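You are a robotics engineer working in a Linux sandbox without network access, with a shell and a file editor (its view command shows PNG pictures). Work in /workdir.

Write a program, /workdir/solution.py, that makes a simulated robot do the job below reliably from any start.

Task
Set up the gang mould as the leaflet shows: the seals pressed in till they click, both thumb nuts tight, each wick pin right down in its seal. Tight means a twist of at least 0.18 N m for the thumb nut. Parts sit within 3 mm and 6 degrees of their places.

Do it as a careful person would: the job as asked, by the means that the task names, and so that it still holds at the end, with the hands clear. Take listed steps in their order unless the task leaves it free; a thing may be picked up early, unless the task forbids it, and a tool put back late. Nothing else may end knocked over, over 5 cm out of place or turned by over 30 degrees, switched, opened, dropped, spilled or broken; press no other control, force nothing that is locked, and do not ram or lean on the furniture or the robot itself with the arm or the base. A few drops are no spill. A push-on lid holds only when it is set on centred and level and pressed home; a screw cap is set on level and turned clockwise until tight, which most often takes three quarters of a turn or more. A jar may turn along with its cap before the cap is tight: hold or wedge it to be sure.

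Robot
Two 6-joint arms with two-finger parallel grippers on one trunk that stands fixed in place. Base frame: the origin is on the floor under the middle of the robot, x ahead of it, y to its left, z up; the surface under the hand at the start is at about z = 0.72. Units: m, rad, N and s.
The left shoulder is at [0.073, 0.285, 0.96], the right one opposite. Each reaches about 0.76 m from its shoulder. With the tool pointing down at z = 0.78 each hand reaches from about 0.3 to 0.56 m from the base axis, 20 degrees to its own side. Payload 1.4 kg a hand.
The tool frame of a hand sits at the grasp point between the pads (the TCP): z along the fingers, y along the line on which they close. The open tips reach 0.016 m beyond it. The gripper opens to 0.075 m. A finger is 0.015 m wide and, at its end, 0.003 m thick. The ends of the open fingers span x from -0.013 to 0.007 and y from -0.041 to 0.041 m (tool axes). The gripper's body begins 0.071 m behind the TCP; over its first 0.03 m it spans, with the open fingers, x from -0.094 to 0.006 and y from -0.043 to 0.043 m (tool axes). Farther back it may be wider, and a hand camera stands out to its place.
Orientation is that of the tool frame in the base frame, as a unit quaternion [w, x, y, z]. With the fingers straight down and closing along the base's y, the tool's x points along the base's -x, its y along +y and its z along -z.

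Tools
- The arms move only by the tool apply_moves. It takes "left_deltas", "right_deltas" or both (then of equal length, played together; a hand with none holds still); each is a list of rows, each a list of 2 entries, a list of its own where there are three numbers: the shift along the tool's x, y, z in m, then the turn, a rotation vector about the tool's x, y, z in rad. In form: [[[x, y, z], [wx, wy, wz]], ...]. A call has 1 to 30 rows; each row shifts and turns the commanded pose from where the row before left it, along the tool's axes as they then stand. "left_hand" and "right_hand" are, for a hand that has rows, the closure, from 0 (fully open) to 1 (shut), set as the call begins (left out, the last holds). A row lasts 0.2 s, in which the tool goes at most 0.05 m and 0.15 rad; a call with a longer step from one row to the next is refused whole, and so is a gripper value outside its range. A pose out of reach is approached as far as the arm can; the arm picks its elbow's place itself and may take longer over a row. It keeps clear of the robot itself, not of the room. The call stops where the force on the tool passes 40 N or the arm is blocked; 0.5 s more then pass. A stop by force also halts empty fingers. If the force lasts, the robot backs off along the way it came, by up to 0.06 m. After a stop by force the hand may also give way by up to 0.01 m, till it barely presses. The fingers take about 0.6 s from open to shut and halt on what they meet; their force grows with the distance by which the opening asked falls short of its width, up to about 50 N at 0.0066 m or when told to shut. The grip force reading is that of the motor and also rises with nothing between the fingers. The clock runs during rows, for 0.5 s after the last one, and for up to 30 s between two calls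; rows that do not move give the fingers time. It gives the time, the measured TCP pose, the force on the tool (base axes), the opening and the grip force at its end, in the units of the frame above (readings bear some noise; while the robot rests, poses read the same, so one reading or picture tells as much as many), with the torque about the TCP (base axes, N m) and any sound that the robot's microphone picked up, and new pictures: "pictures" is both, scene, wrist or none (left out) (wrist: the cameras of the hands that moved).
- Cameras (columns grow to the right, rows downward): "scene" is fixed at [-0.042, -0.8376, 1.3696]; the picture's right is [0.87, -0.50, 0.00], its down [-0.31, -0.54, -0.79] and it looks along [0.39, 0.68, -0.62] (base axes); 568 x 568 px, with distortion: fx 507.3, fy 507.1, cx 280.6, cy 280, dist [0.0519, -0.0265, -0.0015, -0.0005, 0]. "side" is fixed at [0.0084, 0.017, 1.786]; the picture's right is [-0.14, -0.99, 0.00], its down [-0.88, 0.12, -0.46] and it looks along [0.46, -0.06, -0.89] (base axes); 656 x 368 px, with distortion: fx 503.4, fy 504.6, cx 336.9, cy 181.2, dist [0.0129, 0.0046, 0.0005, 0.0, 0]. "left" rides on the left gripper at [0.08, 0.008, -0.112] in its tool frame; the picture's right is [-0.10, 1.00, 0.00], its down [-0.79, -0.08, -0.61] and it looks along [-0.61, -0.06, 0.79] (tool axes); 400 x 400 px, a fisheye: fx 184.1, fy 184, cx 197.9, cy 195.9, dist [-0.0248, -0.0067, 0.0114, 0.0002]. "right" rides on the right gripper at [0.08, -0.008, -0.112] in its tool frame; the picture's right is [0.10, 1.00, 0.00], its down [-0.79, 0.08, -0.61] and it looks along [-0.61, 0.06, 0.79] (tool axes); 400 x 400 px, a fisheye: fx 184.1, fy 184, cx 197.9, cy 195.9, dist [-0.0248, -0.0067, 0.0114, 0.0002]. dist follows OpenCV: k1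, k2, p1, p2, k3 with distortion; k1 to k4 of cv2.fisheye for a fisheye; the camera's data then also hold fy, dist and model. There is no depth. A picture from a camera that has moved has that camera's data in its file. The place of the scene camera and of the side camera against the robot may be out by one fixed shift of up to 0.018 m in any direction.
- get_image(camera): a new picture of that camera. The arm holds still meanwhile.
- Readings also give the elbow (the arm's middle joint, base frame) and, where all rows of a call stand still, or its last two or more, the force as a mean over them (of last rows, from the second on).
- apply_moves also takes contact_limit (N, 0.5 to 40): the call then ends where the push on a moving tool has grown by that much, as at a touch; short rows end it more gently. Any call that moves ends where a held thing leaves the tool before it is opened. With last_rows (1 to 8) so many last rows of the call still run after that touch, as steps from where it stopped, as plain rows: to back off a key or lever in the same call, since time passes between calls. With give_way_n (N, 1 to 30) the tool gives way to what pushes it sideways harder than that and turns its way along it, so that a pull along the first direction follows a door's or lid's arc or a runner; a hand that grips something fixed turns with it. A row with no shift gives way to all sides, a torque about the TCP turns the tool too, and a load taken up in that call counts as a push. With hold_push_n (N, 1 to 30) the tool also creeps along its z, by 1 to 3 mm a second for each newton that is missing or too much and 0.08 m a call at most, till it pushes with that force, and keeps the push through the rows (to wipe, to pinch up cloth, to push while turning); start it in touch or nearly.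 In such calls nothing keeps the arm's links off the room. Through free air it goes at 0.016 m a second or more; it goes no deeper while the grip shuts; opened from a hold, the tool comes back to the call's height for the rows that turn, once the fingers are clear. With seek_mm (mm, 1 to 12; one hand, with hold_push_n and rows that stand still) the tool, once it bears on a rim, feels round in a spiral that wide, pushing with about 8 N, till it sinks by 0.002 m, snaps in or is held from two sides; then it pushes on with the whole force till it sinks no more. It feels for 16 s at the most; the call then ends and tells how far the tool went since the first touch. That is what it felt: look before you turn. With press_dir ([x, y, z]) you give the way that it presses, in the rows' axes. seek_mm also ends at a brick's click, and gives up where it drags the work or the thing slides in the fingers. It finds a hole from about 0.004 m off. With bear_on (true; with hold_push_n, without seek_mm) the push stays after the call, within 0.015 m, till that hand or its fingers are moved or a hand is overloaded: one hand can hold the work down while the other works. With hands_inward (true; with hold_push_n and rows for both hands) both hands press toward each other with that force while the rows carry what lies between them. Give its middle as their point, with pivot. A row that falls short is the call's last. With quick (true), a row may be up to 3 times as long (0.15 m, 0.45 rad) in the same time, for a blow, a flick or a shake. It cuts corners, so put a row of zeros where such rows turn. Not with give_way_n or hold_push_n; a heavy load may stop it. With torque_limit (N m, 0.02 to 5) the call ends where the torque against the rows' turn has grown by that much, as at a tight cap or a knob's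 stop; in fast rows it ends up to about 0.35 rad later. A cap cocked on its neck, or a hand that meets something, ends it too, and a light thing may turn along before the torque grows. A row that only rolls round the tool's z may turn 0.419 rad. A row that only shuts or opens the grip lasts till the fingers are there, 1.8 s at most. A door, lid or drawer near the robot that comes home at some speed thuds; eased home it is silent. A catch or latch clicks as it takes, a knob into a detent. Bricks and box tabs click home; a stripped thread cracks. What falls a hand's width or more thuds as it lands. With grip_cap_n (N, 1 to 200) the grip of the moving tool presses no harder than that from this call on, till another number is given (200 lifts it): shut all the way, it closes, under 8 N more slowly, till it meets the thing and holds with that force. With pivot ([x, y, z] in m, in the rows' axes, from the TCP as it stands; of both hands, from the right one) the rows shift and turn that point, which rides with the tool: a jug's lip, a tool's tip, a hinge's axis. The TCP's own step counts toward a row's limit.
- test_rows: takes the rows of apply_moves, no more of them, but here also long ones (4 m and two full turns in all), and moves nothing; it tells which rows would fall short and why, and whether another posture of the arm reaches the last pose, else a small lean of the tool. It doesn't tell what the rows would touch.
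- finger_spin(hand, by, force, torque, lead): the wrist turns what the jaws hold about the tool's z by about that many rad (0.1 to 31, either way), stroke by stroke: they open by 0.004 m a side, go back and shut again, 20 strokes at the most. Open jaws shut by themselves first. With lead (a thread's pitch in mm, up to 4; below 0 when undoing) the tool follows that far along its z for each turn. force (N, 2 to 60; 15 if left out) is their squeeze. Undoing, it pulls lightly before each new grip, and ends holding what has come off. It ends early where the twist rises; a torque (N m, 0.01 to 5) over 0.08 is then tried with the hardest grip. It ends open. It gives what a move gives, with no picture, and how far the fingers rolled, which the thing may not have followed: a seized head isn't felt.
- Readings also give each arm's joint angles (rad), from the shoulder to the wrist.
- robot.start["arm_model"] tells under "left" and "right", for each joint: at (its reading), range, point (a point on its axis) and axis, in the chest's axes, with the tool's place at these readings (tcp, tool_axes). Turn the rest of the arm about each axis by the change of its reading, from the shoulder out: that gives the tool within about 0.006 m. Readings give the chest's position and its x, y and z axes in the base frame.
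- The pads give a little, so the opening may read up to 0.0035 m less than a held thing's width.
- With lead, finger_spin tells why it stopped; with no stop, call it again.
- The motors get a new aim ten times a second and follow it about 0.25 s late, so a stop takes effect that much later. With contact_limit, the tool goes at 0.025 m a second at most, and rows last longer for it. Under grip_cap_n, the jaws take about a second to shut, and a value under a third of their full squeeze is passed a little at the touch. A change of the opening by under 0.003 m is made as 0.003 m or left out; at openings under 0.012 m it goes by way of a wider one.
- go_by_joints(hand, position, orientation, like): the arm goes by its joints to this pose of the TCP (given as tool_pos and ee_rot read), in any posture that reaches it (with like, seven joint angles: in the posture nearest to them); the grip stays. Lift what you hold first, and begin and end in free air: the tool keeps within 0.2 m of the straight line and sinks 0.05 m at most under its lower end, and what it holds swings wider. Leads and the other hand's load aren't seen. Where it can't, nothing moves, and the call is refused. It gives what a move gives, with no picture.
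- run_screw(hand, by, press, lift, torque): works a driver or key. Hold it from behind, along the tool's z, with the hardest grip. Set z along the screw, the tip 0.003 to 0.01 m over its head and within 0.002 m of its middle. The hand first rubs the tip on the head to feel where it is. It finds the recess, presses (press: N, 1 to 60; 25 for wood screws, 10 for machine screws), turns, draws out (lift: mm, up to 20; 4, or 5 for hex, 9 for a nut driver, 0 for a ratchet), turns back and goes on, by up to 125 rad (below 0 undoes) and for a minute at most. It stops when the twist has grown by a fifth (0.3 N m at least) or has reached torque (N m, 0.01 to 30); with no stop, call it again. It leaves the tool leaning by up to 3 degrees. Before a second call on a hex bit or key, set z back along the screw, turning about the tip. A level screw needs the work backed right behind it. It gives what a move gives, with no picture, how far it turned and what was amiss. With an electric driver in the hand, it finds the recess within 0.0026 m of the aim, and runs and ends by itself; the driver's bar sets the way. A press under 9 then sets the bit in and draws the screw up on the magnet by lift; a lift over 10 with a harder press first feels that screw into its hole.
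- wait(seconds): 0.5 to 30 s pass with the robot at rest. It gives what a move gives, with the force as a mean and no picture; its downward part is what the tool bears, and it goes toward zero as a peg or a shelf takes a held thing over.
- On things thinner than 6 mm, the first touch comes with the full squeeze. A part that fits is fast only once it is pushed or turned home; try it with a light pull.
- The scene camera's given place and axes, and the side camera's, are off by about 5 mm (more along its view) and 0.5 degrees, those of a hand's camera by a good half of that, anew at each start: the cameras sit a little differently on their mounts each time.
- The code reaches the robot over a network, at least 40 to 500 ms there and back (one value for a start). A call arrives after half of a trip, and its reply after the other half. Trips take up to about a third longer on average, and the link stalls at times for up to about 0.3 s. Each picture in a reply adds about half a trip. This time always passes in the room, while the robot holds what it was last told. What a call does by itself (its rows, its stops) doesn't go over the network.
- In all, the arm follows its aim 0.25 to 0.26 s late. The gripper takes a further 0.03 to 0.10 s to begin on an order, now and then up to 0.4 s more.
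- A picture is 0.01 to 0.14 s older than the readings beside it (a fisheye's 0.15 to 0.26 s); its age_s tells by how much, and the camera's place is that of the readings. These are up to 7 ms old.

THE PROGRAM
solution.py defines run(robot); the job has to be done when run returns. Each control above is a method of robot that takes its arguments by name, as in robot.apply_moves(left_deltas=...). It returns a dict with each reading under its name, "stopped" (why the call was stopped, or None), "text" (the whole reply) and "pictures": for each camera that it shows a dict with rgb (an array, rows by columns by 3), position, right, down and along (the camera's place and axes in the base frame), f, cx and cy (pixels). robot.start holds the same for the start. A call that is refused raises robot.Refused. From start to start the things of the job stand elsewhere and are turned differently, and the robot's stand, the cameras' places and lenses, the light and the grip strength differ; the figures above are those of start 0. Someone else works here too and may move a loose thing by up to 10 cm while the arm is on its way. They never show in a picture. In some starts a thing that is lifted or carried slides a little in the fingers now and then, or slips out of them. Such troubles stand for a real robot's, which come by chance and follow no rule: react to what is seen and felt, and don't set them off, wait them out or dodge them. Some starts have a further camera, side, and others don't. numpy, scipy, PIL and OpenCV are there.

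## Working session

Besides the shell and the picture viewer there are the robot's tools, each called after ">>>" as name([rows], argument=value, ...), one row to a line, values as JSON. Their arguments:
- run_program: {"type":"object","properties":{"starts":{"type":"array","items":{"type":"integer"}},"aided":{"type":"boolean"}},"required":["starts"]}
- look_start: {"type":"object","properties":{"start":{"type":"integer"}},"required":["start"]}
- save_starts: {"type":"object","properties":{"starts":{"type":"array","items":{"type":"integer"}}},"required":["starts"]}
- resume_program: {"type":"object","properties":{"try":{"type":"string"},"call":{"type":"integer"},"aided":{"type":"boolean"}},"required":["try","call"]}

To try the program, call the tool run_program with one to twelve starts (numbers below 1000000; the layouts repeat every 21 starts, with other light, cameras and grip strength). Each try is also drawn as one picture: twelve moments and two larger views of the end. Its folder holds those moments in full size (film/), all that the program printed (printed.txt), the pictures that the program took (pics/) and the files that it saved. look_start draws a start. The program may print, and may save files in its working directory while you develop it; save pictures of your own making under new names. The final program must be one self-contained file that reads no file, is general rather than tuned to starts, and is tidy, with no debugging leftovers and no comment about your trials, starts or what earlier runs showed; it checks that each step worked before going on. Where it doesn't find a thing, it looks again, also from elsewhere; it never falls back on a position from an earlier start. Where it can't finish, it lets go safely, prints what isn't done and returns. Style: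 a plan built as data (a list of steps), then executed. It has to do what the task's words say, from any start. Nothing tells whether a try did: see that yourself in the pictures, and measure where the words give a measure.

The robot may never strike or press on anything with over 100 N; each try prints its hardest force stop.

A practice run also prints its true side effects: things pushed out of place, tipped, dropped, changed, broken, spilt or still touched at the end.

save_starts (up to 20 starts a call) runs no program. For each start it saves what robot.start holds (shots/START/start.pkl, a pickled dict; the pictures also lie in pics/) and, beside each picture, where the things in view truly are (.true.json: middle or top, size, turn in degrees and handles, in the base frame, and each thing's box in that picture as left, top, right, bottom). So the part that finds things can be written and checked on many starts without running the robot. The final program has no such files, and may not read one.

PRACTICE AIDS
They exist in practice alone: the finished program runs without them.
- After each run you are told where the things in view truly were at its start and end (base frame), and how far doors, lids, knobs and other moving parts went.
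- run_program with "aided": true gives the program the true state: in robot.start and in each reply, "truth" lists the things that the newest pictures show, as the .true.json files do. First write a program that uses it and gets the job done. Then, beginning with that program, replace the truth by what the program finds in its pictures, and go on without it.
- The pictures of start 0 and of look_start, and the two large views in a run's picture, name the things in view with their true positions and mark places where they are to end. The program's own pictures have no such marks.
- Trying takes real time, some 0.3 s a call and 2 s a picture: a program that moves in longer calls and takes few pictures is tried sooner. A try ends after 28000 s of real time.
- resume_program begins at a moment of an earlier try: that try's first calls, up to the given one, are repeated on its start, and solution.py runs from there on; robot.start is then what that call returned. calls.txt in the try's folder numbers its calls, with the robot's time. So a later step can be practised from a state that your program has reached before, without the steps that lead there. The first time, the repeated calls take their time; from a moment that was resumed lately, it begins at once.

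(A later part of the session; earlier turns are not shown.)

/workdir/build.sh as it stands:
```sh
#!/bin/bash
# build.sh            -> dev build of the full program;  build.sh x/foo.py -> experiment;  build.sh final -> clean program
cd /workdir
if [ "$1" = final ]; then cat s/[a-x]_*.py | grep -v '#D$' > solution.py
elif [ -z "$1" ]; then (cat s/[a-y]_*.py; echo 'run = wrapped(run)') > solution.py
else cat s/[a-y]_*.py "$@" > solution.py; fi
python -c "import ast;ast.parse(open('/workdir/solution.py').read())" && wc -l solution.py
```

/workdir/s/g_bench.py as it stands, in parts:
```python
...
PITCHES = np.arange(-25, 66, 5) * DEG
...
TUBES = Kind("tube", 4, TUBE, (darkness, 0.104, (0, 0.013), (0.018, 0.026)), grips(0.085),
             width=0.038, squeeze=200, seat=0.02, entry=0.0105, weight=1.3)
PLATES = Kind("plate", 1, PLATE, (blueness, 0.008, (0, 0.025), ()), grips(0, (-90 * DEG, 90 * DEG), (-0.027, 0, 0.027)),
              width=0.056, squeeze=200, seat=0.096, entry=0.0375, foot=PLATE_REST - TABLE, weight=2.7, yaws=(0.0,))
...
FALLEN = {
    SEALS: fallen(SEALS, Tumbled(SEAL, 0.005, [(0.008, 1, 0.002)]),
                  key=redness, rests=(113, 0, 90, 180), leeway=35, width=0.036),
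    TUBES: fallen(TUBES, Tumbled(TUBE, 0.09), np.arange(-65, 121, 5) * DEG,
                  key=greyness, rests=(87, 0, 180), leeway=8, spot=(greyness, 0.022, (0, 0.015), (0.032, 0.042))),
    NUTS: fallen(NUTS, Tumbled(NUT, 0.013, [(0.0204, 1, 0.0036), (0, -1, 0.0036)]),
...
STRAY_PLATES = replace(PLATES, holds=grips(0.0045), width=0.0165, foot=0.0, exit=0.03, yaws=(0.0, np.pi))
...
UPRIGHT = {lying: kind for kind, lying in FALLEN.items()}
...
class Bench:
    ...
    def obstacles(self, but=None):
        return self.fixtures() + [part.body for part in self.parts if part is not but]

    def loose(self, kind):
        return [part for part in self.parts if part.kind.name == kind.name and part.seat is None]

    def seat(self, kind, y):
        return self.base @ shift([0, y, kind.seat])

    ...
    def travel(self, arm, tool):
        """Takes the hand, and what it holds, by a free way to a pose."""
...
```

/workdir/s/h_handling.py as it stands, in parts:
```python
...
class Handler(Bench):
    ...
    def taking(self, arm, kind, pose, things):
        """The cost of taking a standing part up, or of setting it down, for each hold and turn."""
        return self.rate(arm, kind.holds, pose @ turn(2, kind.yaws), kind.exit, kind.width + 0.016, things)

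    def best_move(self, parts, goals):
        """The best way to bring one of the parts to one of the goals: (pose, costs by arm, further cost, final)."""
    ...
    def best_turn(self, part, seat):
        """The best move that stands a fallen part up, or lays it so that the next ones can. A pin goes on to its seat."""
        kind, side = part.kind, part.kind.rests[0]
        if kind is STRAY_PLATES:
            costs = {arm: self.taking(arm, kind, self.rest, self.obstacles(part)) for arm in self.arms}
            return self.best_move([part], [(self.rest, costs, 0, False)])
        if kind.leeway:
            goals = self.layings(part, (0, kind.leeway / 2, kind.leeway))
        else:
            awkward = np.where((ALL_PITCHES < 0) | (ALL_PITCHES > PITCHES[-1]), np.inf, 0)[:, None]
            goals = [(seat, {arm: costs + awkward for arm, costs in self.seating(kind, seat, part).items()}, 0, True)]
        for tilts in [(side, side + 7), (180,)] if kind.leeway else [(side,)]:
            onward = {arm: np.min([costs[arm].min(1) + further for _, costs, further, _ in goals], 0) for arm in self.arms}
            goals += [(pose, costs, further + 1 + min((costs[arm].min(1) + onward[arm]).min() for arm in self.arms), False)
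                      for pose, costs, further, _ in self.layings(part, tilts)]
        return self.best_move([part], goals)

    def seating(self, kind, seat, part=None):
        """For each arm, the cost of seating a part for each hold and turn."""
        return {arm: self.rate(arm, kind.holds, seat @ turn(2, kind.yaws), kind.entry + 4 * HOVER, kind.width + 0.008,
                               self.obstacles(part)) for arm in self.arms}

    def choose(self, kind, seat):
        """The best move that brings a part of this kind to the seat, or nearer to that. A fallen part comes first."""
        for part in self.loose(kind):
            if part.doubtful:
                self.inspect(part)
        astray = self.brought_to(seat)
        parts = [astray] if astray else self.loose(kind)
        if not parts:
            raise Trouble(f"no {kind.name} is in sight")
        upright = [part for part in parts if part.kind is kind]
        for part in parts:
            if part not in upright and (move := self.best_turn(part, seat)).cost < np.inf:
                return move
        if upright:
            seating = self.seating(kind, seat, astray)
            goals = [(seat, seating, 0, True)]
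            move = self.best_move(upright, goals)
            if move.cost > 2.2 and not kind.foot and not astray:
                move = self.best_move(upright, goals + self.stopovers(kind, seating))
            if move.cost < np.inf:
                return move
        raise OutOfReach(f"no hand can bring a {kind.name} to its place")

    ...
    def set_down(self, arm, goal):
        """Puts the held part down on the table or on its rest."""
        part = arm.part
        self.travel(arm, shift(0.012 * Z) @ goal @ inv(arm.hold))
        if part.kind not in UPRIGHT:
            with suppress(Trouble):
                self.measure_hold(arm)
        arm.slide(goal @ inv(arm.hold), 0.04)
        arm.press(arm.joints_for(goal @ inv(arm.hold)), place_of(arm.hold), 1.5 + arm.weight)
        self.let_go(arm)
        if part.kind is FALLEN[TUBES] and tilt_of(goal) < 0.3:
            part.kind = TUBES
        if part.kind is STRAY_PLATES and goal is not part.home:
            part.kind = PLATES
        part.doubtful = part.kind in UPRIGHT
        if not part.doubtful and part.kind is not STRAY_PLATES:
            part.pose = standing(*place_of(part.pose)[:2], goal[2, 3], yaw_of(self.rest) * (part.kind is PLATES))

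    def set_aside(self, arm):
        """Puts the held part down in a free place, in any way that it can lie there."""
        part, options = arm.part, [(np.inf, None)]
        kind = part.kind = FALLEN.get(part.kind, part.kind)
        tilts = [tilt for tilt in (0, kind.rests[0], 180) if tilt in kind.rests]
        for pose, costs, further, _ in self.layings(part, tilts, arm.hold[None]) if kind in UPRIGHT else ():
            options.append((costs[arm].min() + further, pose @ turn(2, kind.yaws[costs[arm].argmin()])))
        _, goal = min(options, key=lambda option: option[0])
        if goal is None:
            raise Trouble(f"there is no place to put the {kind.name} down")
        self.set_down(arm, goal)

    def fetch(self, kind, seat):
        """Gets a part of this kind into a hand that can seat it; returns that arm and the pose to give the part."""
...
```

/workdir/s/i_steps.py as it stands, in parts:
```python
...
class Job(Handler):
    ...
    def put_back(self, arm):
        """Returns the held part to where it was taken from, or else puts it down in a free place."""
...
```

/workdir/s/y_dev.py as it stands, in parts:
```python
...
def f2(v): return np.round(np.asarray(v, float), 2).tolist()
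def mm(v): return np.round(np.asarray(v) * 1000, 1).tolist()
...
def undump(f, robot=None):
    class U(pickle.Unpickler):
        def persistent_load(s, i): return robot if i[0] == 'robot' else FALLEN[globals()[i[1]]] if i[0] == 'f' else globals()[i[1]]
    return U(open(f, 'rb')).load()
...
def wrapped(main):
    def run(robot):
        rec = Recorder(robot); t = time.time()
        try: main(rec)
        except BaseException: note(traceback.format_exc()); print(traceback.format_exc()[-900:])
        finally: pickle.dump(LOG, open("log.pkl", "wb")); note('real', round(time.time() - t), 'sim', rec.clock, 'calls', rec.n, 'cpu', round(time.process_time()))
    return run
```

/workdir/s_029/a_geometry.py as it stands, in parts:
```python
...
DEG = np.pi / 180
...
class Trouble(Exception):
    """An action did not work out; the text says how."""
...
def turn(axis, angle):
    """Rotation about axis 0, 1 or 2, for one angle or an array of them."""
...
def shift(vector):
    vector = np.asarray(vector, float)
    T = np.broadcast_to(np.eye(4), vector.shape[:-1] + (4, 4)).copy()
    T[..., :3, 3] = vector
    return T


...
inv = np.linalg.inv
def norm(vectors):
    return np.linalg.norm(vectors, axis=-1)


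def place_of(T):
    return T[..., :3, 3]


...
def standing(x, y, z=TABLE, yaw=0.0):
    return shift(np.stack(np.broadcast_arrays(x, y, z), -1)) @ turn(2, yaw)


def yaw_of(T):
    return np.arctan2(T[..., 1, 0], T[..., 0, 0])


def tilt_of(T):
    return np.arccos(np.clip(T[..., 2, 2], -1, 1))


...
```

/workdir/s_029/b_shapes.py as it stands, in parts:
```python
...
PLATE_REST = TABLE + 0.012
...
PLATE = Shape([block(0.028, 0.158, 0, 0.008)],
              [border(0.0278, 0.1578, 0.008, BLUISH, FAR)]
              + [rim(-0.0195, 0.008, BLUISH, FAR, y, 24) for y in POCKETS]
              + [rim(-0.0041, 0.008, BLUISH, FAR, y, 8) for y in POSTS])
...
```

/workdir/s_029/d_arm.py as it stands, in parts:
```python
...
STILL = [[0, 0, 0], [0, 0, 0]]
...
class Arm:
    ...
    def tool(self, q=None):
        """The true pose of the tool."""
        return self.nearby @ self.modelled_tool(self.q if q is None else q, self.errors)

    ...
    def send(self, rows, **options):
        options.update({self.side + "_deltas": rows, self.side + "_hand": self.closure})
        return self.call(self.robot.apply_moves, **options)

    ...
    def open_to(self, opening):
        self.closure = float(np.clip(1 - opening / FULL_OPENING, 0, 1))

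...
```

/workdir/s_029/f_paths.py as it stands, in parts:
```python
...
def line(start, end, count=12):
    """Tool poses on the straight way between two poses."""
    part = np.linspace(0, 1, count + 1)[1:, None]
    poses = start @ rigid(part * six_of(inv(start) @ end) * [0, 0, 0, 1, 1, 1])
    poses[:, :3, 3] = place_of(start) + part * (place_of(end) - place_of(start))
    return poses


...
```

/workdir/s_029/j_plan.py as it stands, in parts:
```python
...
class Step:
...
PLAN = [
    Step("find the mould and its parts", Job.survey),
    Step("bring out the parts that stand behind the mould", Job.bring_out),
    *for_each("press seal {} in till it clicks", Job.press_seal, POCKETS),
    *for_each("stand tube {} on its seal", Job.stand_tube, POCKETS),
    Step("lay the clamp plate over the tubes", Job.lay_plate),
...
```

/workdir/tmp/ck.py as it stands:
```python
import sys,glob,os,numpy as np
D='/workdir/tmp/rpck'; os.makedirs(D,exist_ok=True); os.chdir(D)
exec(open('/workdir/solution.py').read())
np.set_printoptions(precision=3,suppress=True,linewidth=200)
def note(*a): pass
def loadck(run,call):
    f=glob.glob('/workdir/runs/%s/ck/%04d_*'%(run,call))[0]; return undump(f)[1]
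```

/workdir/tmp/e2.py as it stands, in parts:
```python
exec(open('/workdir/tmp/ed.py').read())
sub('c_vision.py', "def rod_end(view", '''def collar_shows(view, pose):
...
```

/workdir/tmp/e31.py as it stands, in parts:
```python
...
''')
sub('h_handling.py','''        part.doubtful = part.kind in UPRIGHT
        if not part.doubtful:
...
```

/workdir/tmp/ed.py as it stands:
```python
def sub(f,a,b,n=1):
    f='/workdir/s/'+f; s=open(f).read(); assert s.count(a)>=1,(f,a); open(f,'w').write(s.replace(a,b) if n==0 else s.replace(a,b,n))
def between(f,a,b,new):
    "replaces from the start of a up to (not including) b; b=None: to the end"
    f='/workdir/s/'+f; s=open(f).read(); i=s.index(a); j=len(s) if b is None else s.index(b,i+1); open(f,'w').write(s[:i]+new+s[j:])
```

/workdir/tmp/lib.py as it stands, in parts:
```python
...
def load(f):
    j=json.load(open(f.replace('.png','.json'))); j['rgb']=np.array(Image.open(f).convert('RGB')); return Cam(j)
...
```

```bash
cd /workdir && for s in 3 10; do grep -v "^   look\|^   over\|^   rod\|twist\|found [sctn]" runs/030_start$s/notes.txt | cut -c1-170; done; python - <<'E'
import pickle
for s in (3,10):
    L=pickle.load(open('/workdir/runs/030_start%d/log.pkl'%s,'rb')); last=None
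    for n,e in enumerate(L):
        for t in e[2].get('truth',[]) or []:
            if isinstance(t,dict) and t['name']=='clamp plate' and t['centre']!=last: last=t['centre']; print(s,n,t['centre'],t.get('yaw'),t.get('size'),t.get('tilt'))
E
```

```text
== ck 36 t 52.5 survey
move plate left [0.48, 15.0, 0.0, -0.08] [332.0, 10.0, 732.0] True
   locate plate 202 0.99 [-0.1, -0.7, -0.5]
   locate plate 152 0.99 [-1.8, 1.5, 0.6]
   settle 0 [0.5, 0.3, 0.8]
   gripped 55.5 60.4
   hold 136 0.99 [0.4, 0.1, 0.0, 2.0, -2.3, 2.5] 55.5 tip [0.0, 26.9, 0.7]
DROP 0.64 [365.9, 13.5, 820.9]
TROUBLE 46 drop dropped
  found plate [366.1, 11.6, 732.2] 1950 0.99 [0.14, -0.01]
  found plate [343.8, 26.6, 828.3] 1597 0.08 [0.8, 0.67]
move plate left [0.11, 0.0, 0.0, 0.0] [366.1, 11.6, 732.2] ([332.0, 10.0, 732.0], [0.14, 0.0])
   locate plate 134 1.0 [-0.8, 0.1, 0.1]
   locate plate 129 1.0 [-0.2, 0.1, -0.1]
   settle 1 [-0.7, -0.8, -0.9]
   gripped 16.7 59.9
   hold 125 0.99 [-3.1, 0.2, -0.3, 0.7, 233.3, 7.7] 16.4 tip [-0.5, 0.0, 4.1]
   hold 121 0.99 [0.2, 0.0, -0.1, 0.4, 10.5, 1.5] 16.4 tip [-3.5, -0.2, 3.1]
   press 4.2 0.0 14.0 36.9 [-0.17, 0.2, 1.0]
   let go 20.0 [7.6, 7.6, 7.6, 7.6, 7.6, 7.6]
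move plate right [0.67, 15.0, 0.0, -0.08] [331.4, 10.8, 732.0] True
   locate plate 199 0.98 [-0.6, -1.8, 1.0]
   locate plate 154 0.99 [-0.0, -0.0, -0.3]
   settle 2 [-0.7, -0.6, -1.1]
   gripped 55.5 59.7
   hold 133 0.98 [0.8, 0.1, -0.2, 4.2, -3.5, 6.9] 55.5 tip [-0.0, -27.7, -1.0]
   hold 134 0.96 [0.0, -0.0, -0.0, 0.1, 0.1, 0.0] 55.5 tip [0.1, -26.9, -1.1]
   press 4.2 0.0 18.2 53.0 [-0.21, -0.32, 1.0]
   let go 20.0 [12.5, 12.5, 12.5, 12.5, 12.5, 12.5]
== ck 118 t 195.1 drop_plate
move plate right [0.77, 15.0, 0.0, -0.08] [329.3, 7.3, 732.7] True
   locate plate 202 0.99 [1.2, -0.3, -0.8]
   locate plate 158 0.98 [-0.1, -0.1, 0.6]
   settle 1 [-0.1, -0.1, 0.4]
   gripped 55.5 60.3
   hold 138 0.95 [0.7, 0.1, 0.2, 2.5, 2.0, 4.4] 55.5 tip [0.0, -26.9, 0.4]
DROP 0.92 [383.5, 7.6, 856.8]
TROUBLE 129 drop dropped
  found plate [389.8, 7.4, 726.5] 1952 0.96 [13.65, 0.46]
  found plate [355.4, -13.4, 832.1] 1856 0.08 [1.74, 0.5]
move plate left [0.28, 15.0, 0.0, 0.0] [389.8, 7.4, 726.5] ([332.0, 10.0, 732.0], [13.65, 0.0])
   locate plate 137 1.0 [-0.6, 0.1, 0.3]
   locate plate 134 0.99 [-0.0, 0.1, -0.4]
   settle 1 [-0.0, -0.5, 0.6]
   gripped 16.1 60.2
   hold 125 0.99 [-1.8, 0.2, 0.0, 1.1, -10.0, 8.2] 16.1 tip [-1.4, 0.0, 4.8]
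   hold 120 1.0 [0.2, -0.1, -0.1, 1.2, -1.0, 1.3] 16.1 tip [-3.2, -0.2, 4.4]
   press 4.2 0.0 14.1 37.2 [-0.17, 0.2, 1.0]
   let go 20.0 [9.3, 9.4, 9.4, 9.4, 9.4, 9.4]
move plate left [0.89, 15.0, 0.0, -0.08] [328.8, 9.5, 732.0] True
   locate plate 201 1.0 [0.5, 0.5, 1.0]
   locate plate 151 0.98 [-0.1, 0.5, -0.2]
   settle 1 [-0.5, 0.0, -0.7]
   gripped 55.5 60.1
   hold 133 0.98 [0.7, 0.1, -0.3, -0.2, -0.2, -2.7] 55.5 tip [0.0, 26.6, 0.0]
   hold 133 0.98 [0.0, 0.0, 0.0, 0.2, 0.3, -0.0] 55.5 tip [-0.1, 25.8, -0.1]
   press 4.2 0.0 16.1 47.7 [-0.17, 0.31, 1.0]
   let go 20.0 [12.6, 12.6, 12.6, 12.6, 12.6, 12.6]
== ck 200 t 319.0 drop_plate
move plate left [0.89, 15.0, 0.0, -0.08] [327.2, 11.9, 732.8] True
   locate plate 202 0.99 [1.2, -0.4, -1.2]
   locate plate 153 0.98 [-0.1, 0.8, 0.2]
   settle 2 [-0.2, 0.4, -0.6]
   gripped 55.5 59.8
   hold 133 0.98 [0.1, 0.1, -0.3, 0.3, -4.8, 2.8] 55.5 tip [-0.0, 27.8, -0.7]
DROP 0.77 [372.9, 11.2, 839.3]
   ! 212 heard: thud
TROUBLE 212 drop dropped
  found plate [381.8, 11.1, 728.2] 1841 0.98 [14.62, 1.31]
  found plate [357.3, -12.9, 836.0] 1597 0.08 [0.62, 1.52]
move plate left [0.27, 15.0, 0.0, 0.0] [381.8, 11.1, 728.2] ([332.0, 10.0, 732.0], [14.62, 0.0])
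   locate plate 136 0.4 [9.5, 0.4, 2.4]
TROUBLE 252 drop the plate is not where it was
  found plate [394.0, 40.2, 726.1] 1818 0.98 [12.74, 0.05]
  found plate [352.3, 47.3, 850.1] 1543 0.06 [1.47, 1.43]
move plate right [0.48, 15.0, 0.0, 0.0] [394.0, 40.2, 726.1] ([332.0, 10.0, 732.0], [12.74, 0.0])
   locate plate 136 1.0 [-0.5, -0.0, 0.1]
   locate plate 132 0.98 [-0.2, 0.2, -0.4]
   settle 1 [-0.1, 0.9, 1.0]
   gripped 15.8 60.2
   hold 125 1.0 [-2.1, 0.0, 0.8, 0.6, -42.6, -1.8] 15.8 tip [-1.3, 0.0, 5.4]
   hold 121 1.0 [0.1, 0.0, -0.1, 0.9, 0.8, 1.3] 15.8 tip [-3.5, -0.0, 5.7]
   press 4.2 0.0 15.7 40.6 [-0.19, -0.21, 1.0]
   let go 20.0 [10.1, 10.1, 10.1, 10.1, 10.1, 10.1]
move plate right [1.06, 15.0, 0.0, -0.08] [329.3, 9.4, 732.0] True
   locate plate 193 1.0 [-0.4, -1.0, 1.4]
   locate plate 156 0.99 [0.2, 0.0, -0.5]
   settle 1 [-0.8, 0.7, 0.5]
   gripped 55.5 60.2
   hold 138 0.97 [0.9, 0.1, -0.0, 3.5, 0.4, 3.4] 55.5 tip [-0.0, -27.2, 0.4]
   hold 138 0.96 [0.0, -0.0, 0.0, 1.8, 0.3, -0.5] 55.5 tip [0.1, -26.3, 0.6]
   press 4.2 0.0 18.2 52.9 [-0.21, -0.32, 1.0]
   let go 20.0 [12.0, 13.0, 13.7, 13.8, 13.8, 13.8]
== ck 321 t 513.9 drop_plate
real 528 sim 517.7 calls 322 cpu 75
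== ck 36 t 63.5 survey
move plate right [3.29, 45.0, 0.0, 0.04] [434.0, -82.0, 732.0] True
   locate plate 190 0.94 [-0.0, 0.1, -0.0]
   locate plate 178 0.81 [-0.9, -0.5, -0.6]
   settle 0 [0.3, 0.9, 1.2]
   gripped 55.4 59.3
   hold 163 0.79 [0.8, 0.1, -0.8, 3.0, 2.7, 0.4] 55.4 tip [0.0, -26.1, 1.6]
DROP 0.86 [484.0, -81.9, 850.0]
   ! 46 heard: thud
TROUBLE 46 drop dropped
  found plate [498.2, -80.4, 734.2] 1817 0.98 [2.61, 5.32]
  found plate [438.4, -75.5, 826.1] 1627 0.09 [1.91, 4.83]
move plate right [0.25, 5.0, 0.0, 0.0] [498.2, -80.4, 734.2] ([434.0, -82.0, 732.0], [2.61, 0.0])
   locate plate 135 1.0 [-0.8, 0.1, 0.2]
   locate plate 131 0.99 [-0.1, -0.0, -0.2]
   settle 1 [-0.0, 0.9, -1.0]
   gripped 16.0 59.1
   hold 122 1.0 [-2.2, 0.1, -0.1, -3.3, 10.7, -1.8] 16.0 tip [-1.4, 0.0, 5.2]
   hold 122 1.0 [-0.0, -0.0, 0.2, -0.1, 2.0, 0.3] 16.0 tip [-3.6, -0.1, 4.8]
   press 4.2 0.0 13.8 28.3 [-0.16, -0.13, 1.0]
   let go 20.0 [10.3, 10.3, 10.3, 10.3, 10.3, 10.3]
move plate right [4.06, 45.0, 0.0, 0.04] [436.4, -83.2, 732.0] True
   locate plate 191 0.93 [-1.5, 3.7, 0.9]
   locate plate 182 0.81 [0.6, 0.9, -0.8]
   settle 0 [0.4, 0.2, 1.0]
   gripped 55.4 59.2
   hold 164 0.79 [-0.0, 0.1, -0.4, -1.1, 3.7, -1.3] 55.4 tip [0.0, -27.0, 1.5]
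   hold 163 0.77 [0.1, 0.0, -0.1, -0.2, 0.3, -0.1] 55.4 tip [0.1, -26.7, 1.2]
   press 4.2 0.0 22.0 73.7 [-0.31, -0.58, 1.0]
   let go 20.0 [12.8, 12.8, 12.8, 12.8, 12.8, 12.8]
== ck 115 t 223.1 drop_plate
move plate right [3.9, 45.0, 0.0, 0.04] [435.2, -79.3, 732.1] True
   locate plate 191 0.89 [-0.6, -0.2, 0.3]
   locate plate 184 0.81 [0.1, -0.1, -0.3]
   settle 1 [-0.4, 0.3, -1.0]
   gripped 55.6 59.1
   hold 165 0.76 [0.3, -0.0, -0.8, 5.7, 1.3, 0.8] 55.6 tip [0.0, -26.7, -0.9]
DROP 0.62 [468.5, -80.9, 816.9]
TROUBLE 126 drop dropped
  found plate [468.3, -76.9, 732.0] 1876 0.97 [0.5, -0.11]
  found plate [410.3, -56.0, 832.3] 1800 0.09 [1.15, 0.47]
move plate right [0.21, 5.0, 0.0, 0.0] [468.3, -76.9, 732.0] ([434.0, -82.0, 732.0], [0.5, 0.0])
   locate plate 134 1.0 [-1.1, 0.1, -0.1]
   locate plate 131 1.0 [-0.1, -0.1, -0.2]
   settle 4 [0.2, -0.8, 0.4]
   gripped 16.2 59.1
   hold 125 0.98 [-2.7, 0.1, 0.0, 2.3, 244.7, -2.4] 16.2 tip [0.2, 0.0, 4.2]
   hold 106 0.99 [-0.0, 0.0, 0.1, 2.3, 2.3, 1.4] 16.2 tip [-2.4, -0.1, 3.4]
   press 4.2 0.0 18.5 51.1 [-0.33, -0.16, 1.0]
   let go 20.0 [7.5, 7.5, 7.5, 7.5, 7.5, 7.5]
move plate right [4.58, 45.0, 0.0, 0.04] [433.4, -82.1, 732.0] True
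   locate plate 191 0.94 [0.1, -2.1, 0.8]
   locate plate 182 0.82 [0.1, 0.1, -0.6]
   settle 1 [-0.2, -0.3, -1.1]
   gripped 55.6 59.2
   hold 165 0.77 [0.4, 0.1, -1.0, 2.9, 0.1, 2.2] 55.6 tip [0.0, -26.8, -0.7]
   hold 165 0.77 [0.0, -0.0, -0.1, 2.2, -0.1, -1.0] 55.6 tip [0.1, -25.8, -1.1]
   press 4.2 0.0 21.5 71.9 [-0.3, -0.57, 1.0]
   let go 20.0 [11.7, 11.7, 11.7, 11.7, 11.7, 11.7]
== ck 199 t 377.2 drop_plate
move plate right [4.54, 45.0, 0.0, 0.04] [434.2, -86.0, 732.2] True
   locate plate 191 0.89 [-0.4, 0.7, 0.4]
   locate plate 183 0.8 [0.6, 0.2, -0.5]
   settle 2 [-0.6, -0.3, -0.5]
   gripped 55.6 58.8
   hold 166 0.75 [0.4, -0.1, -0.5, 5.9, -0.0, 2.1] 55.6 tip [-0.0, -28.0, -0.9]
   ! 210 stopped in row 5 (right hand): the held thing left the tool; the commanded pose is now the measured one
TROUBLE 210 drop the right arm stopped: stopped in row 5 (right hand): the held thing left the tool; the commanded pose is now the measured one
  found plate [457.2, -83.6, 732.1] 1859 0.97 [0.55, 2.66]
  found plate [411.6, -103.3, 827.0] 1758 0.07 [2.09, 5.9]
  lying seal [380.0, 276.0, 720.0] [1.4, 1.04, 0.19]
  lying seal [484.0, 212.0, 720.0] [1.07, 0.94, 179.88]
  lying seal [488.0, 150.0, 720.0] [1.08, 1.01, 0.2]
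move plate right [0.17, 5.0, 0.0, 0.0] [457.2, -83.6, 732.1] ([434.0, -82.0, 732.0], [0.55, 0.0])
   locate plate 135 1.0 [-1.0, 0.0, -0.0]
   locate plate 131 1.0 [-0.3, 0.2, -0.1]
   settle 2 [0.0, -0.9, 0.8]
   gripped 15.8 59.0
   hold 122 1.0 [-2.3, 0.1, 0.0, -3.9, -2.6, -1.7] 15.8 tip [-1.3, 0.0, 5.8]
   hold 122 1.0 [-0.1, -0.0, 0.1, 0.3, 4.2, -0.1] 15.8 tip [-3.7, -0.1, 5.6]
   press 4.2 0.0 13.6 27.3 [-0.15, -0.13, 1.0]
   let go 20.0 [10.8, 10.8, 10.8, 10.8, 10.8, 10.8]
move plate right [5.01, 45.0, 0.0, 0.04] [432.9, -83.6, 732.0] True
   locate plate 190 0.94 [-0.9, -0.1, 0.8]
   locate plate 183 0.81 [0.1, -0.3, -0.5]
   settle 2 [0.6, -0.2, -0.2]
   gripped 55.6 58.8
   hold 164 0.79 [0.6, 0.1, -0.9, 6.2, 4.8, 0.2] 55.6 tip [-0.0, -27.2, -0.1]
   hold 164 0.77 [-0.0, 0.0, -0.1, 0.7, -0.3, -0.7] 55.6 tip [0.0, -26.2, -0.4]
   press 4.2 0.0 21.3 71.9 [-0.3, -0.57, 1.0]
   let go 20.0 [11.8, 11.8, 11.8, 11.8, 11.8, 11.9]
== ck 282 t 534.8 drop_plate
real 526 sim 539.1 calls 283 cpu 69
3 0 [0.34, 0.015, 0.736] -90.0 [0.316, 0.056, 0.008] 0
3 43 [0.336, 0.02, 0.741] -90.0 [0.316, 0.056, 0.008] 2
3 45 [0.374, 0.017, 0.825] -90.0 [0.316, 0.056, 0.008] 1
3 46 [0.375, 0.017, 0.736] -90.0 [0.316, 0.056, 0.008] 0
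3 91 [0.377, 0.015, 0.736] -91.0 [0.316, 0.056, 0.008] 13
3 92 [0.375, 0.016, 0.76] -91.0 [0.316, 0.056, 0.008] 14
3 94 [0.34, 0.015, 0.744] -90.0 [0.316, 0.056, 0.008] 2
3 96 [0.343, 0.013, 0.74] -90.0 [0.316, 0.056, 0.008] 1
3 97 [0.341, 0.015, 0.736] -90.0 [0.316, 0.056, 0.008] 0
3 109 [0.339, 0.015, 0.736] -90.0 [0.316, 0.056, 0.008] 0
3 110 [0.336, 0.011, 0.742] -90.0 [0.316, 0.056, 0.008] 1
3 112 [0.337, 0.011, 0.744] -90.0 [0.316, 0.056, 0.008] 1
3 113 [0.338, 0.012, 0.744] -90.0 [0.316, 0.056, 0.008] 1
3 114 [0.341, 0.014, 0.739] -90.0 [0.316, 0.056, 0.008] 0
3 115 [0.34, 0.013, 0.736] -90.0 [0.316, 0.056, 0.008] 0
3 126 [0.336, 0.009, 0.742] -90.0 [0.316, 0.056, 0.008] 1
3 127 [0.337, 0.01, 0.743] -90.0 [0.316, 0.056, 0.008] 1
3 128 [0.39, 0.015, 0.859] -90.0 [0.316, 0.056, 0.008] 3
3 129 [0.4, 0.012, 0.731] -90.0 [0.316, 0.056, 0.008] 14
3 175 [0.401, 0.012, 0.73] -90.0 [0.316, 0.056, 0.008] 13
3 176 [0.399, 0.013, 0.756] -90.0 [0.316, 0.056, 0.008] 14
3 177 [0.399, 0.012, 0.756] -90.0 [0.316, 0.056, 0.008] 14
3 178 [0.34, 0.013, 0.747] -90.0 [0.316, 0.056, 0.008] 1
3 180 [0.342, 0.011, 0.741] -90.0 [0.316, 0.056, 0.008] 1
3 181 [0.339, 0.014, 0.736] -90.0 [0.316, 0.056, 0.008] 1
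3 192 [0.336, 0.017, 0.743] -90.0 [0.316, 0.056, 0.008] 1
3 194 [0.338, 0.016, 0.746] -90.0 [0.316, 0.056, 0.008] 1
3 196 [0.34, 0.014, 0.74] -90.0 [0.316, 0.056, 0.008] 0
3 197 [0.338, 0.016, 0.736] -90.0 [0.316, 0.056, 0.008] 0
3 209 [0.335, 0.02, 0.742] -90.0 [0.316, 0.056, 0.008] 1
3 210 [0.336, 0.019, 0.743] -90.0 [0.316, 0.056, 0.008] 1
3 211 [0.38, 0.015, 0.842] -90.0 [0.316, 0.056, 0.008] 3
3 212 [0.392, 0.016, 0.732] -89.0 [0.316, 0.056, 0.008] 15
3 251 [0.404, 0.045, 0.73] -90.0 [0.316, 0.056, 0.008] 12
3 296 [0.405, 0.046, 0.729] -90.0 [0.316, 0.056, 0.008] 10
3 297 [0.403, 0.044, 0.752] -89.0 [0.316, 0.056, 0.008] 10
3 298 [0.404, 0.045, 0.753] -89.0 [0.316, 0.056, 0.008] 10
3 299 [0.34, 0.017, 0.745] -90.0 [0.316, 0.056, 0.008] 1
3 300 [0.341, 0.018, 0.745] -90.0 [0.316, 0.056, 0.008] 1
3 301 [0.343, 0.02, 0.742] -90.0 [0.316, 0.056, 0.008] 1
3 302 [0.339, 0.015, 0.736] -90.0 [0.316, 0.056, 0.008] 0
3 312 [0.338, 0.014, 0.736] -90.0 [0.316, 0.056, 0.008] 0
3 313 [0.336, 0.012, 0.743] -90.0 [0.316, 0.056, 0.008] 1
3 314 [0.337, 0.012, 0.743] -90.0 [0.316, 0.056, 0.008] 1
3 317 [0.339, 0.015, 0.74] -90.0 [0.316, 0.056, 0.008] 0
3 318 [0.338, 0.013, 0.736] -90.0 [0.316, 0.056, 0.008] 0
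10 0 [0.44, -0.085, 0.736] -90.0 [0.316, 0.056, 0.008] 0
10 43 [0.438, -0.086, 0.741] -90.0 [0.316, 0.056, 0.008] 1
10 44 [0.438, -0.085, 0.742] -90.0 [0.316, 0.056, 0.008] 1
10 45 [0.488, -0.083, 0.853] -90.0 [0.316, 0.056, 0.008] 2
10 46 [0.505, -0.083, 0.738] -85.0 [0.316, 0.056, 0.008] 3
10 91 [0.506, -0.082, 0.739] -85.0 [0.316, 0.056, 0.008] 3
10 92 [0.504, -0.083, 0.765] -85.0 [0.316, 0.056, 0.008] 2
10 93 [0.505, -0.082, 0.766] -85.0 [0.316, 0.056, 0.008] 2
10 94 [0.441, -0.088, 0.744] -90.0 [0.316, 0.056, 0.008] 1
10 95 [0.441, -0.087, 0.744] -90.0 [0.316, 0.056, 0.008] 1
10 96 [0.445, -0.085, 0.74] -90.0 [0.316, 0.056, 0.008] 0
10 97 [0.443, -0.086, 0.736] -90.0 [0.316, 0.056, 0.008] 0
10 98 [0.444, -0.085, 0.736] -90.0 [0.316, 0.056, 0.008] 0
10 99 [0.444, -0.08, 0.736] -90.0 [0.316, 0.056, 0.008] 0
10 107 [0.441, -0.081, 0.742] -90.0 [0.316, 0.056, 0.008] 1
10 109 [0.442, -0.081, 0.745] -90.0 [0.316, 0.056, 0.008] 0
10 111 [0.444, -0.08, 0.738] -90.0 [0.316, 0.056, 0.008] 0
10 112 [0.443, -0.081, 0.736] -90.0 [0.316, 0.056, 0.008] 0
10 122 [0.442, -0.081, 0.736] -90.0 [0.316, 0.056, 0.008] 0
10 123 [0.437, -0.082, 0.74] -90.0 [0.316, 0.056, 0.008] 1
10 124 [0.438, -0.082, 0.74] -90.0 [0.316, 0.056, 0.008] 1
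10 125 [0.475, -0.08, 0.822] -90.0 [0.316, 0.056, 0.008] 2
10 126 [0.475, -0.08, 0.736] -90.0 [0.316, 0.056, 0.008] 0
10 174 [0.478, -0.08, 0.736] -90.0 [0.316, 0.056, 0.008] 14
10 175 [0.475, -0.082, 0.759] -90.0 [0.316, 0.056, 0.008] 15
10 177 [0.444, -0.085, 0.745] -90.0 [0.316, 0.056, 0.008] 1
10 178 [0.444, -0.086, 0.745] -90.0 [0.316, 0.056, 0.008] 1
10 179 [0.446, -0.083, 0.741] -90.0 [0.316, 0.056, 0.008] 1
10 180 [0.442, -0.085, 0.736] -90.0 [0.316, 0.056, 0.008] 0
10 191 [0.439, -0.086, 0.742] -90.0 [0.316, 0.056, 0.008] 1
10 193 [0.44, -0.086, 0.743] -90.0 [0.316, 0.056, 0.008] 1
10 195 [0.443, -0.085, 0.739] -90.0 [0.316, 0.056, 0.008] 0
10 196 [0.443, -0.086, 0.737] -90.0 [0.316, 0.056, 0.008] 0
10 197 [0.443, -0.086, 0.736] -90.0 [0.316, 0.056, 0.008] 0
10 207 [0.441, -0.086, 0.736] -90.0 [0.316, 0.056, 0.008] 0
10 208 [0.44, -0.087, 0.743] -90.0 [0.316, 0.056, 0.008] 1
10 209 [0.44, -0.087, 0.744] -90.0 [0.316, 0.056, 0.008] 1
10 210 [0.464, -0.087, 0.736] -87.0 [0.316, 0.056, 0.008] 0
10 256 [0.466, -0.086, 0.736] -87.0 [0.316, 0.056, 0.008] 0
10 257 [0.463, -0.087, 0.762] -87.0 [0.316, 0.056, 0.008] 1
10 259 [0.44, -0.087, 0.746] -90.0 [0.316, 0.056, 0.008] 1
10 261 [0.443, -0.085, 0.741] -90.0 [0.316, 0.056, 0.008] 0
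10 262 [0.44, -0.086, 0.736] -90.0 [0.316, 0.056, 0.008] 0
10 264 [0.44, -0.085, 0.736] -90.0 [0.316, 0.056, 0.008] 0
10 274 [0.437, -0.086, 0.745] -90.0 [0.316, 0.056, 0.008] 1
10 276 [0.438, -0.085, 0.747] -90.0 [0.316, 0.056, 0.008] 1
10 278 [0.44, -0.085, 0.74] -90.0 [0.316, 0.056, 0.008] 0
10 279 [0.438, -0.086, 0.736] -90.0 [0.316, 0.056, 0.008] 0
10 281 [0.439, -0.086, 0.736] -90.0 [0.316, 0.056, 0.008] 0
```

```bash
cd /workdir && ./build.sh && cat > tmp/t1.py <<'E'
exec(open('/workdir/tmp/ck.py').read())
for run in ('029_start148','029_start157','029_start154','029_start155'):
    f=sorted(glob.glob('/workdir/runs/%s/ck/*stand_tube*'%run))[-1]; job=undump(f)[1]
    p=job.loose(PLATES)[0]; out=[]
    for dx,z,t in ((.03,.732,0),(.058,.7265,.24),(.066,.72,0),(.075,.728,-.28),(.085,.732,-.28),(-.06,.7265,-.24),(.135,.853,0)):
        p.kind=STRAY_PLATES; p.pose=job.rest@shift([dx,0,z-.732])@turn(1,t)
        m=job.best_turn(p,job.seat(PLATES,0)); out.append((f2(m.cost),round(np.arccos(-m.hold[2,2])/DEG)))
    print(run,out)
E
python tmp/t1.py
```

```text
2248 solution.py
029_start148 [(inf, 25), (inf, 25), (inf, 25), (inf, 25), (inf, 25), (inf, 25), (1.26, 5)]
029_start157 [(0.5, 20), (1.66, 45), (1.5, 35), (1.47, 25), (1.92, 25), (inf, 25), (1.03, 30)]
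029_start154 [(0.72, 15), (inf, 25), (inf, 25), (1.71, 20), (2.67, 25), (1.46, 15), (0.25, 10)]
029_start155 [(0.72, 20), (inf, 25), (inf, 25), (1.63, 20), (2.47, 25), (2.23, 10), (0.36, 10)]
```

```bash
cd /workdir && cat > tmp/t1.py <<'E'
exec(open('/workdir/tmp/ck.py').read())
np.set_printoptions(precision=1)
for run in ('029_start148','029_start154'):
    f=sorted(glob.glob('/workdir/runs/%s/ck/*stand_tube*'%run))[-1]; job=undump(f)[1]
    p=job.loose(PLATES)[0]; out=[]
    th=job.obstacles(p)
    print(run, PITCHES/DEG)
    for dx,z,t in ((0,.732,0),(.03,.732,0),(.058,.7265,.24),(.066,.72,0),(.075,.728,-.28),(.085,.732,-.28),(-.06,.7265,-.24)):
        pose=job.rest@shift([dx,0,z-.732])@turn(1,t)
        print(dx,t,np.min([job.taking(a,STRAY_PLATES,pose,th).min(1) for a in job.arms],0))
        k=replace(PLATES,holds=PLATES.holds@shift(-.0045*Z))
        print('    across',np.min([job.taking(a,k,pose,th).min() for a in job.arms],0))
E
python tmp/t1.py
```

```text
029_start148 [-25. -20. -15. -10.  -5.   0.   5.  10.  15.  20.  25.  30.  35.  40.  45.  50.  55.  60.  65.]
0 0 [inf inf inf inf 2.  0.4 0.5 1.4 inf inf inf inf inf inf inf inf inf inf inf]
    across 0.037412363680853225
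0.03 0 [inf inf inf inf inf inf inf inf 0.7 1.  inf inf inf inf inf inf inf inf inf]
    across 0.08618455294927344
0.058 0.24 [inf inf inf inf inf inf inf inf inf inf inf inf inf 2.3 1.7 inf inf inf 3.8]
    across inf
0.066 0 [inf inf inf inf inf inf inf inf inf inf inf inf 1.8 inf inf inf inf inf inf]
    across inf
0.075 -0.28 [inf inf inf inf inf inf inf inf inf 1.7 1.9 inf 2.9 inf inf inf inf inf inf]
    across inf
0.085 -0.28 [inf inf inf inf inf inf inf inf inf inf 1.8 1.9 2.3 inf inf inf inf inf inf]
    across inf
-0.06 -0.24 [1.4 1.6 inf inf inf inf inf inf inf inf inf inf inf inf inf inf inf inf inf]
    across inf
029_start154 [-25. -20. -15. -10.  -5.   0.   5.  10.  15.  20.  25.  30.  35.  40.  45.  50.  55.  60.  65.]
0 0 [3.6 3.3 3.  2.8 2.  0.4 0.1 0.1 0.2 0.5 1.2 inf inf inf inf inf inf inf inf]
    across 0.05309928816680266
0.03 0 [inf inf inf inf inf inf inf inf 0.5 0.3 0.4 0.6 0.9 1.4 2.  2.5 inf inf inf]
    across 0.10182010249698933
0.058 0.24 [inf inf inf inf inf inf inf inf inf inf inf inf inf inf 0.6 0.7 0.9 1.2 2.5]
    across inf
0.066 0 [inf inf inf inf inf inf inf inf inf inf inf inf 0.9 1.  1.4 inf inf inf inf]
    across inf
0.075 -0.28 [inf inf inf inf inf inf inf inf inf 1.2 0.8 1.1 2.1 inf inf inf inf inf inf]
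    across inf
0.085 -0.28 [inf inf inf inf inf inf inf inf inf inf 1.4 1.2 1.8 inf inf inf inf inf inf]
    across inf
-0.06 -0.24 [1.1 0.7 0.5 1.  inf inf 2.5 1.3 1.1 1.6 inf inf inf inf inf inf inf inf inf]
    across inf
```

```bash
cd /workdir && cat > tmp/e1.py <<'E'
exec(open('/workdir/tmp/ed.py').read())
sub('h_handling.py','''        if kind is STRAY_PLATES:
            costs = {arm: self.taking(arm, kind, self.rest, self.obstacles(part)) for arm in self.arms}
            return self.best_move([part], [(self.rest, costs, 0, False)])
''','')
sub('h_handling.py','''    def seating(self, kind, seat, part=None):''','''    def best_return(self, plate):
        """The best move that takes a stray plate to its rest, if need be with one edge ahead."""
        goals = []
        for tilt in np.arange(-2, 3) * 16 * DEG:
            pose = self.rest @ shift(0.028 * abs(np.sin(tilt)) * Z) @ turn(1, tilt)
            costs = {arm: self.taking(arm, plate.kind, pose, self.obstacles(plate)) for arm in self.arms}
            goals.append((pose, costs, 3 * abs(tilt), False))
        return self.best_move([plate], goals)

    def seating(self, kind, seat, part=None):''')
sub('h_handling.py','''            if part not in upright and (move := self.best_turn(part, seat)).cost < np.inf:
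                return move
''','''            if part not in upright:
                move = self.best_return(part) if kind is PLATES else self.best_turn(part, seat)
                if move.cost < np.inf:
                    return move
''')
between('h_handling.py','''        if part.kind is FALLEN[TUBES] and tilt_of(goal) < 0.3:''','''    def set_aside''','''        x, y, _ = place_of(part.pose)
        if part.kind.shape is PLATE:
            if norm(place_of(goal - self.rest)[:2]) < 0.015:
                part.kind, part.pose = PLATES, standing(x, y, PLATE_REST, yaw_of(self.rest))
        elif part.kind not in UPRIGHT or part.kind is FALLEN[TUBES] and tilt_of(goal) < 0.3:
            part.kind, part.pose = UPRIGHT.get(part.kind, part.kind), standing(x, y, goal[2, 3])
        part.doubtful = part.kind in UPRIGHT

''')
E
python tmp/e1.py; ./build.sh && cat > tmp/t1.py <<'E'
exec(open('/workdir/tmp/ck.py').read())
for run in ('029_start148','029_start157','029_start154','029_start155'):
    f=sorted(glob.glob('/workdir/runs/%s/ck/*stand_tube*'%run))[-1]; job=undump(f)[1]
    p=job.loose(PLATES)[0]; out=[]
    for dx,z,t in ((.03,.732,0),(.058,.7265,.24),(.066,.72,0),(.075,.728,-.28),(.085,.732,-.28),(-.06,.7265,-.24),(.135,.853,0)):
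        p.kind=STRAY_PLATES; p.pose=job.rest@shift([dx,0,z-.732])@turn(1,t)
        m=job.best_return(p); out.append((f2(m.cost),round(np.arccos(-m.hold[2,2])/DEG),round(tilt_of(m.goal)/DEG)))
    print(run,f[-30:],out)
E
python tmp/t1.py
cat > x/exp_plate2.py <<'E'
def drop_plate(job, k):
    rng = np.random.default_rng(int(job.robot.start['right_tool_pos'][0] * 1e4) + k)
    if job.__dict__.setdefault('drops', 0) > k: 
        arm, goal = job.fetch(PLATES, job.seat(PLATES, 0)); return job.put_back(arm) if k < 2 else None
    arm, goal = job.fetch(PLATES, job.seat(PLATES, 0))
    job.drops += 1
    share = (0.8, 1.0, 1.0)[k]
    station = shift((0.55, 0.5, 0.15)[k] * place_of(job.rest - goal) * [1, 1, 0] + 0.06 * Z) @ goal @ inv(arm.hold)
    job.travel(arm, line(arm.tool(), station, 100)[int(share * 99)] @ turn(1, rng.normal() * 0.03))
    note('DROP', f2(share), mm(place_of(arm.tool() @ arm.hold)))
    arm.open_to(0.075); arm.send([STILL] * 3)
    raise Trouble('dropped')
PLAN[10:] = [Step('drop', drop_plate, (k,)) for k in range(3)] + [PLAN[10]]
run = wrapped(run)
E
./build.sh x/exp_plate2.py; ls runs/029_start148/ck runs/029_start154/ck | grep tube; tail -3 runs/029_start148/calls.txt
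```

```text
2256 solution.py
029_start148 /ck/0249_457.20_stand_tube.pkl [(2.15, 20, 16), (4.4, 40, 32), (3.78, 35, 32), (2.85, 20, 16), (3.34, 25, 16), (3.5, 25, 32), (1.26, 5, 0)]
029_start157 /ck/0249_431.60_stand_tube.pkl [(0.5, 20, 0), (1.66, 45, 0), (1.5, 35, 0), (1.47, 25, 0), (1.92, 25, 0), (inf, 25, 32), (1.03, 30, 0)]
029_start154 /ck/0270_479.10_stand_tube.pkl [(0.72, 15, 0), (2.44, 45, 32), (2.03, 35, 16), (1.71, 20, 0), (2.21, 30, 16), (1.46, 15, 0), (0.25, 10, 0)]
029_start155 /ck/0336_727.00_stand_tube.pkl [(0.72, 20, 0), (2.46, 45, 32), (2.02, 35, 16), (1.63, 20, 0), (2.23, 30, 16), (1.48, 15, 16), (0.36, 10, 0)]
2269 solution.py
0183_338.00_stand_tube.pkl
0206_380.10_stand_tube.pkl
0228_419.40_stand_tube.pkl
0249_457.20_stand_tube.pkl
0202_358.40_stand_tube.pkl
0224_396.50_stand_tube.pkl
0248_438.90_stand_tube.pkl
0270_479.10_stand_tube.pkl
672 1372.7 s apply_moves
673 1373.5 s apply_moves
674 1377.3 s apply_moves
```

```bash
cd /workdir && echo /workdir/runs/029_start148/ck/0249_457.20_stand_tube.pkl /workdir/runs/029_start154/ck/0270_479.10_stand_tube.pkl > ckpt/use.txt
```

```text
(no output)
```

>>> resume_program(try="029_start148", call=249)

```text
start 148: the program ran to its end; ended at 1019 s after 334 calls; force stops 0; side effects: none; picture: runs/031_start148/film.png
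truly, at the start (base frame, m): mould tube middle [0.413, 0.264, 0.772], turned -55.0 degrees; centring cap middle [0.586, -0.282, 0.729], turned 101.0 degrees; wick pin middle [0.509, -0.216, 0.797], turned -90.0 degrees; mould tube middle [0.399, 0.441, 0.772], turned -148.0 degrees; centring cap middle [0.25, -0.288, 0.729], turned 110.0 degrees; wick pin middle [0.509, -0.262, 0.797], turned -90.0 degrees; mould tube middle [0.562, 0.31, 0.772], turned -7.0 degrees; centring cap middle [0.294, -0.377, 0.729], turned 172.0 degrees; wick pin middle [0.51, -0.307, 0.797], turned -90.0 degrees; mould tube middle [0.649, 0.331, 0.772], turned 164.0 degrees; centring cap middle [0.509, -0.067, 0.729], turned 101.0 degrees; wick pin middle [0.511, -0.354, 0.797], turned -90.0 degrees; clamp plate middle [0.29, 0.015, 0.736], turned -90.0 degrees; tip seal middle [0.228, 0.292, 0.729], turned -25.0 degrees; tip seal middle [0.241, 0.425, 0.729], turned 43.0 degrees; tip seal middle [0.337, 0.209, 0.729], turned -93.0 degrees
truly, at the end (base frame, m): mould tube middle [0.425, -0.067, 0.792], turned -95.0 degrees; centring cap middle [0.586, -0.282, 0.729], turned 101.0 degrees; wick pin middle [0.509, -0.216, 0.797], turned -90.0 degrees; mould tube middle [0.425, -0.012, 0.792], turned 121.0 degrees; centring cap middle [0.25, -0.288, 0.729], turned 110.0 degrees; wick pin middle [0.509, -0.262, 0.797], turned -90.0 degrees; mould tube middle [0.425, 0.042, 0.792], turned -76.0 degrees; centring cap middle [0.294, -0.377, 0.729], turned 172.0 degrees; wick pin middle [0.51, -0.307, 0.797], turned -90.0 degrees; mould tube middle [0.425, 0.096, 0.792], turned 112.0 degrees; centring cap middle [0.385, -0.284, 0.729], turned 105.0 degrees; wick pin middle [0.511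, -0.354, 0.797], turned -90.0 degrees; clamp plate middle [0.425, 0.014, 0.82], turned -90.0 degrees; tip seal middle [0.425, 0.096, 0.741], turned -134.0 degrees; tip seal middle [0.425, -0.012, 0.741], turned 43.0 degrees; tip seal middle [0.425, -0.066, 0.741], turned 56.0 degrees
Could not yet drop: dropped.
Could not yet drop: the left arm stopped: stopped in row 3 (left hand): the held thing left the tool; the commanded pose is now the measured one.
Could not yet drop: the right arm stopped: stopped in row 4 (right hand): the held thing left the tool; the commanded pose is now the measured one.
Could not yet drop: dropped.
```

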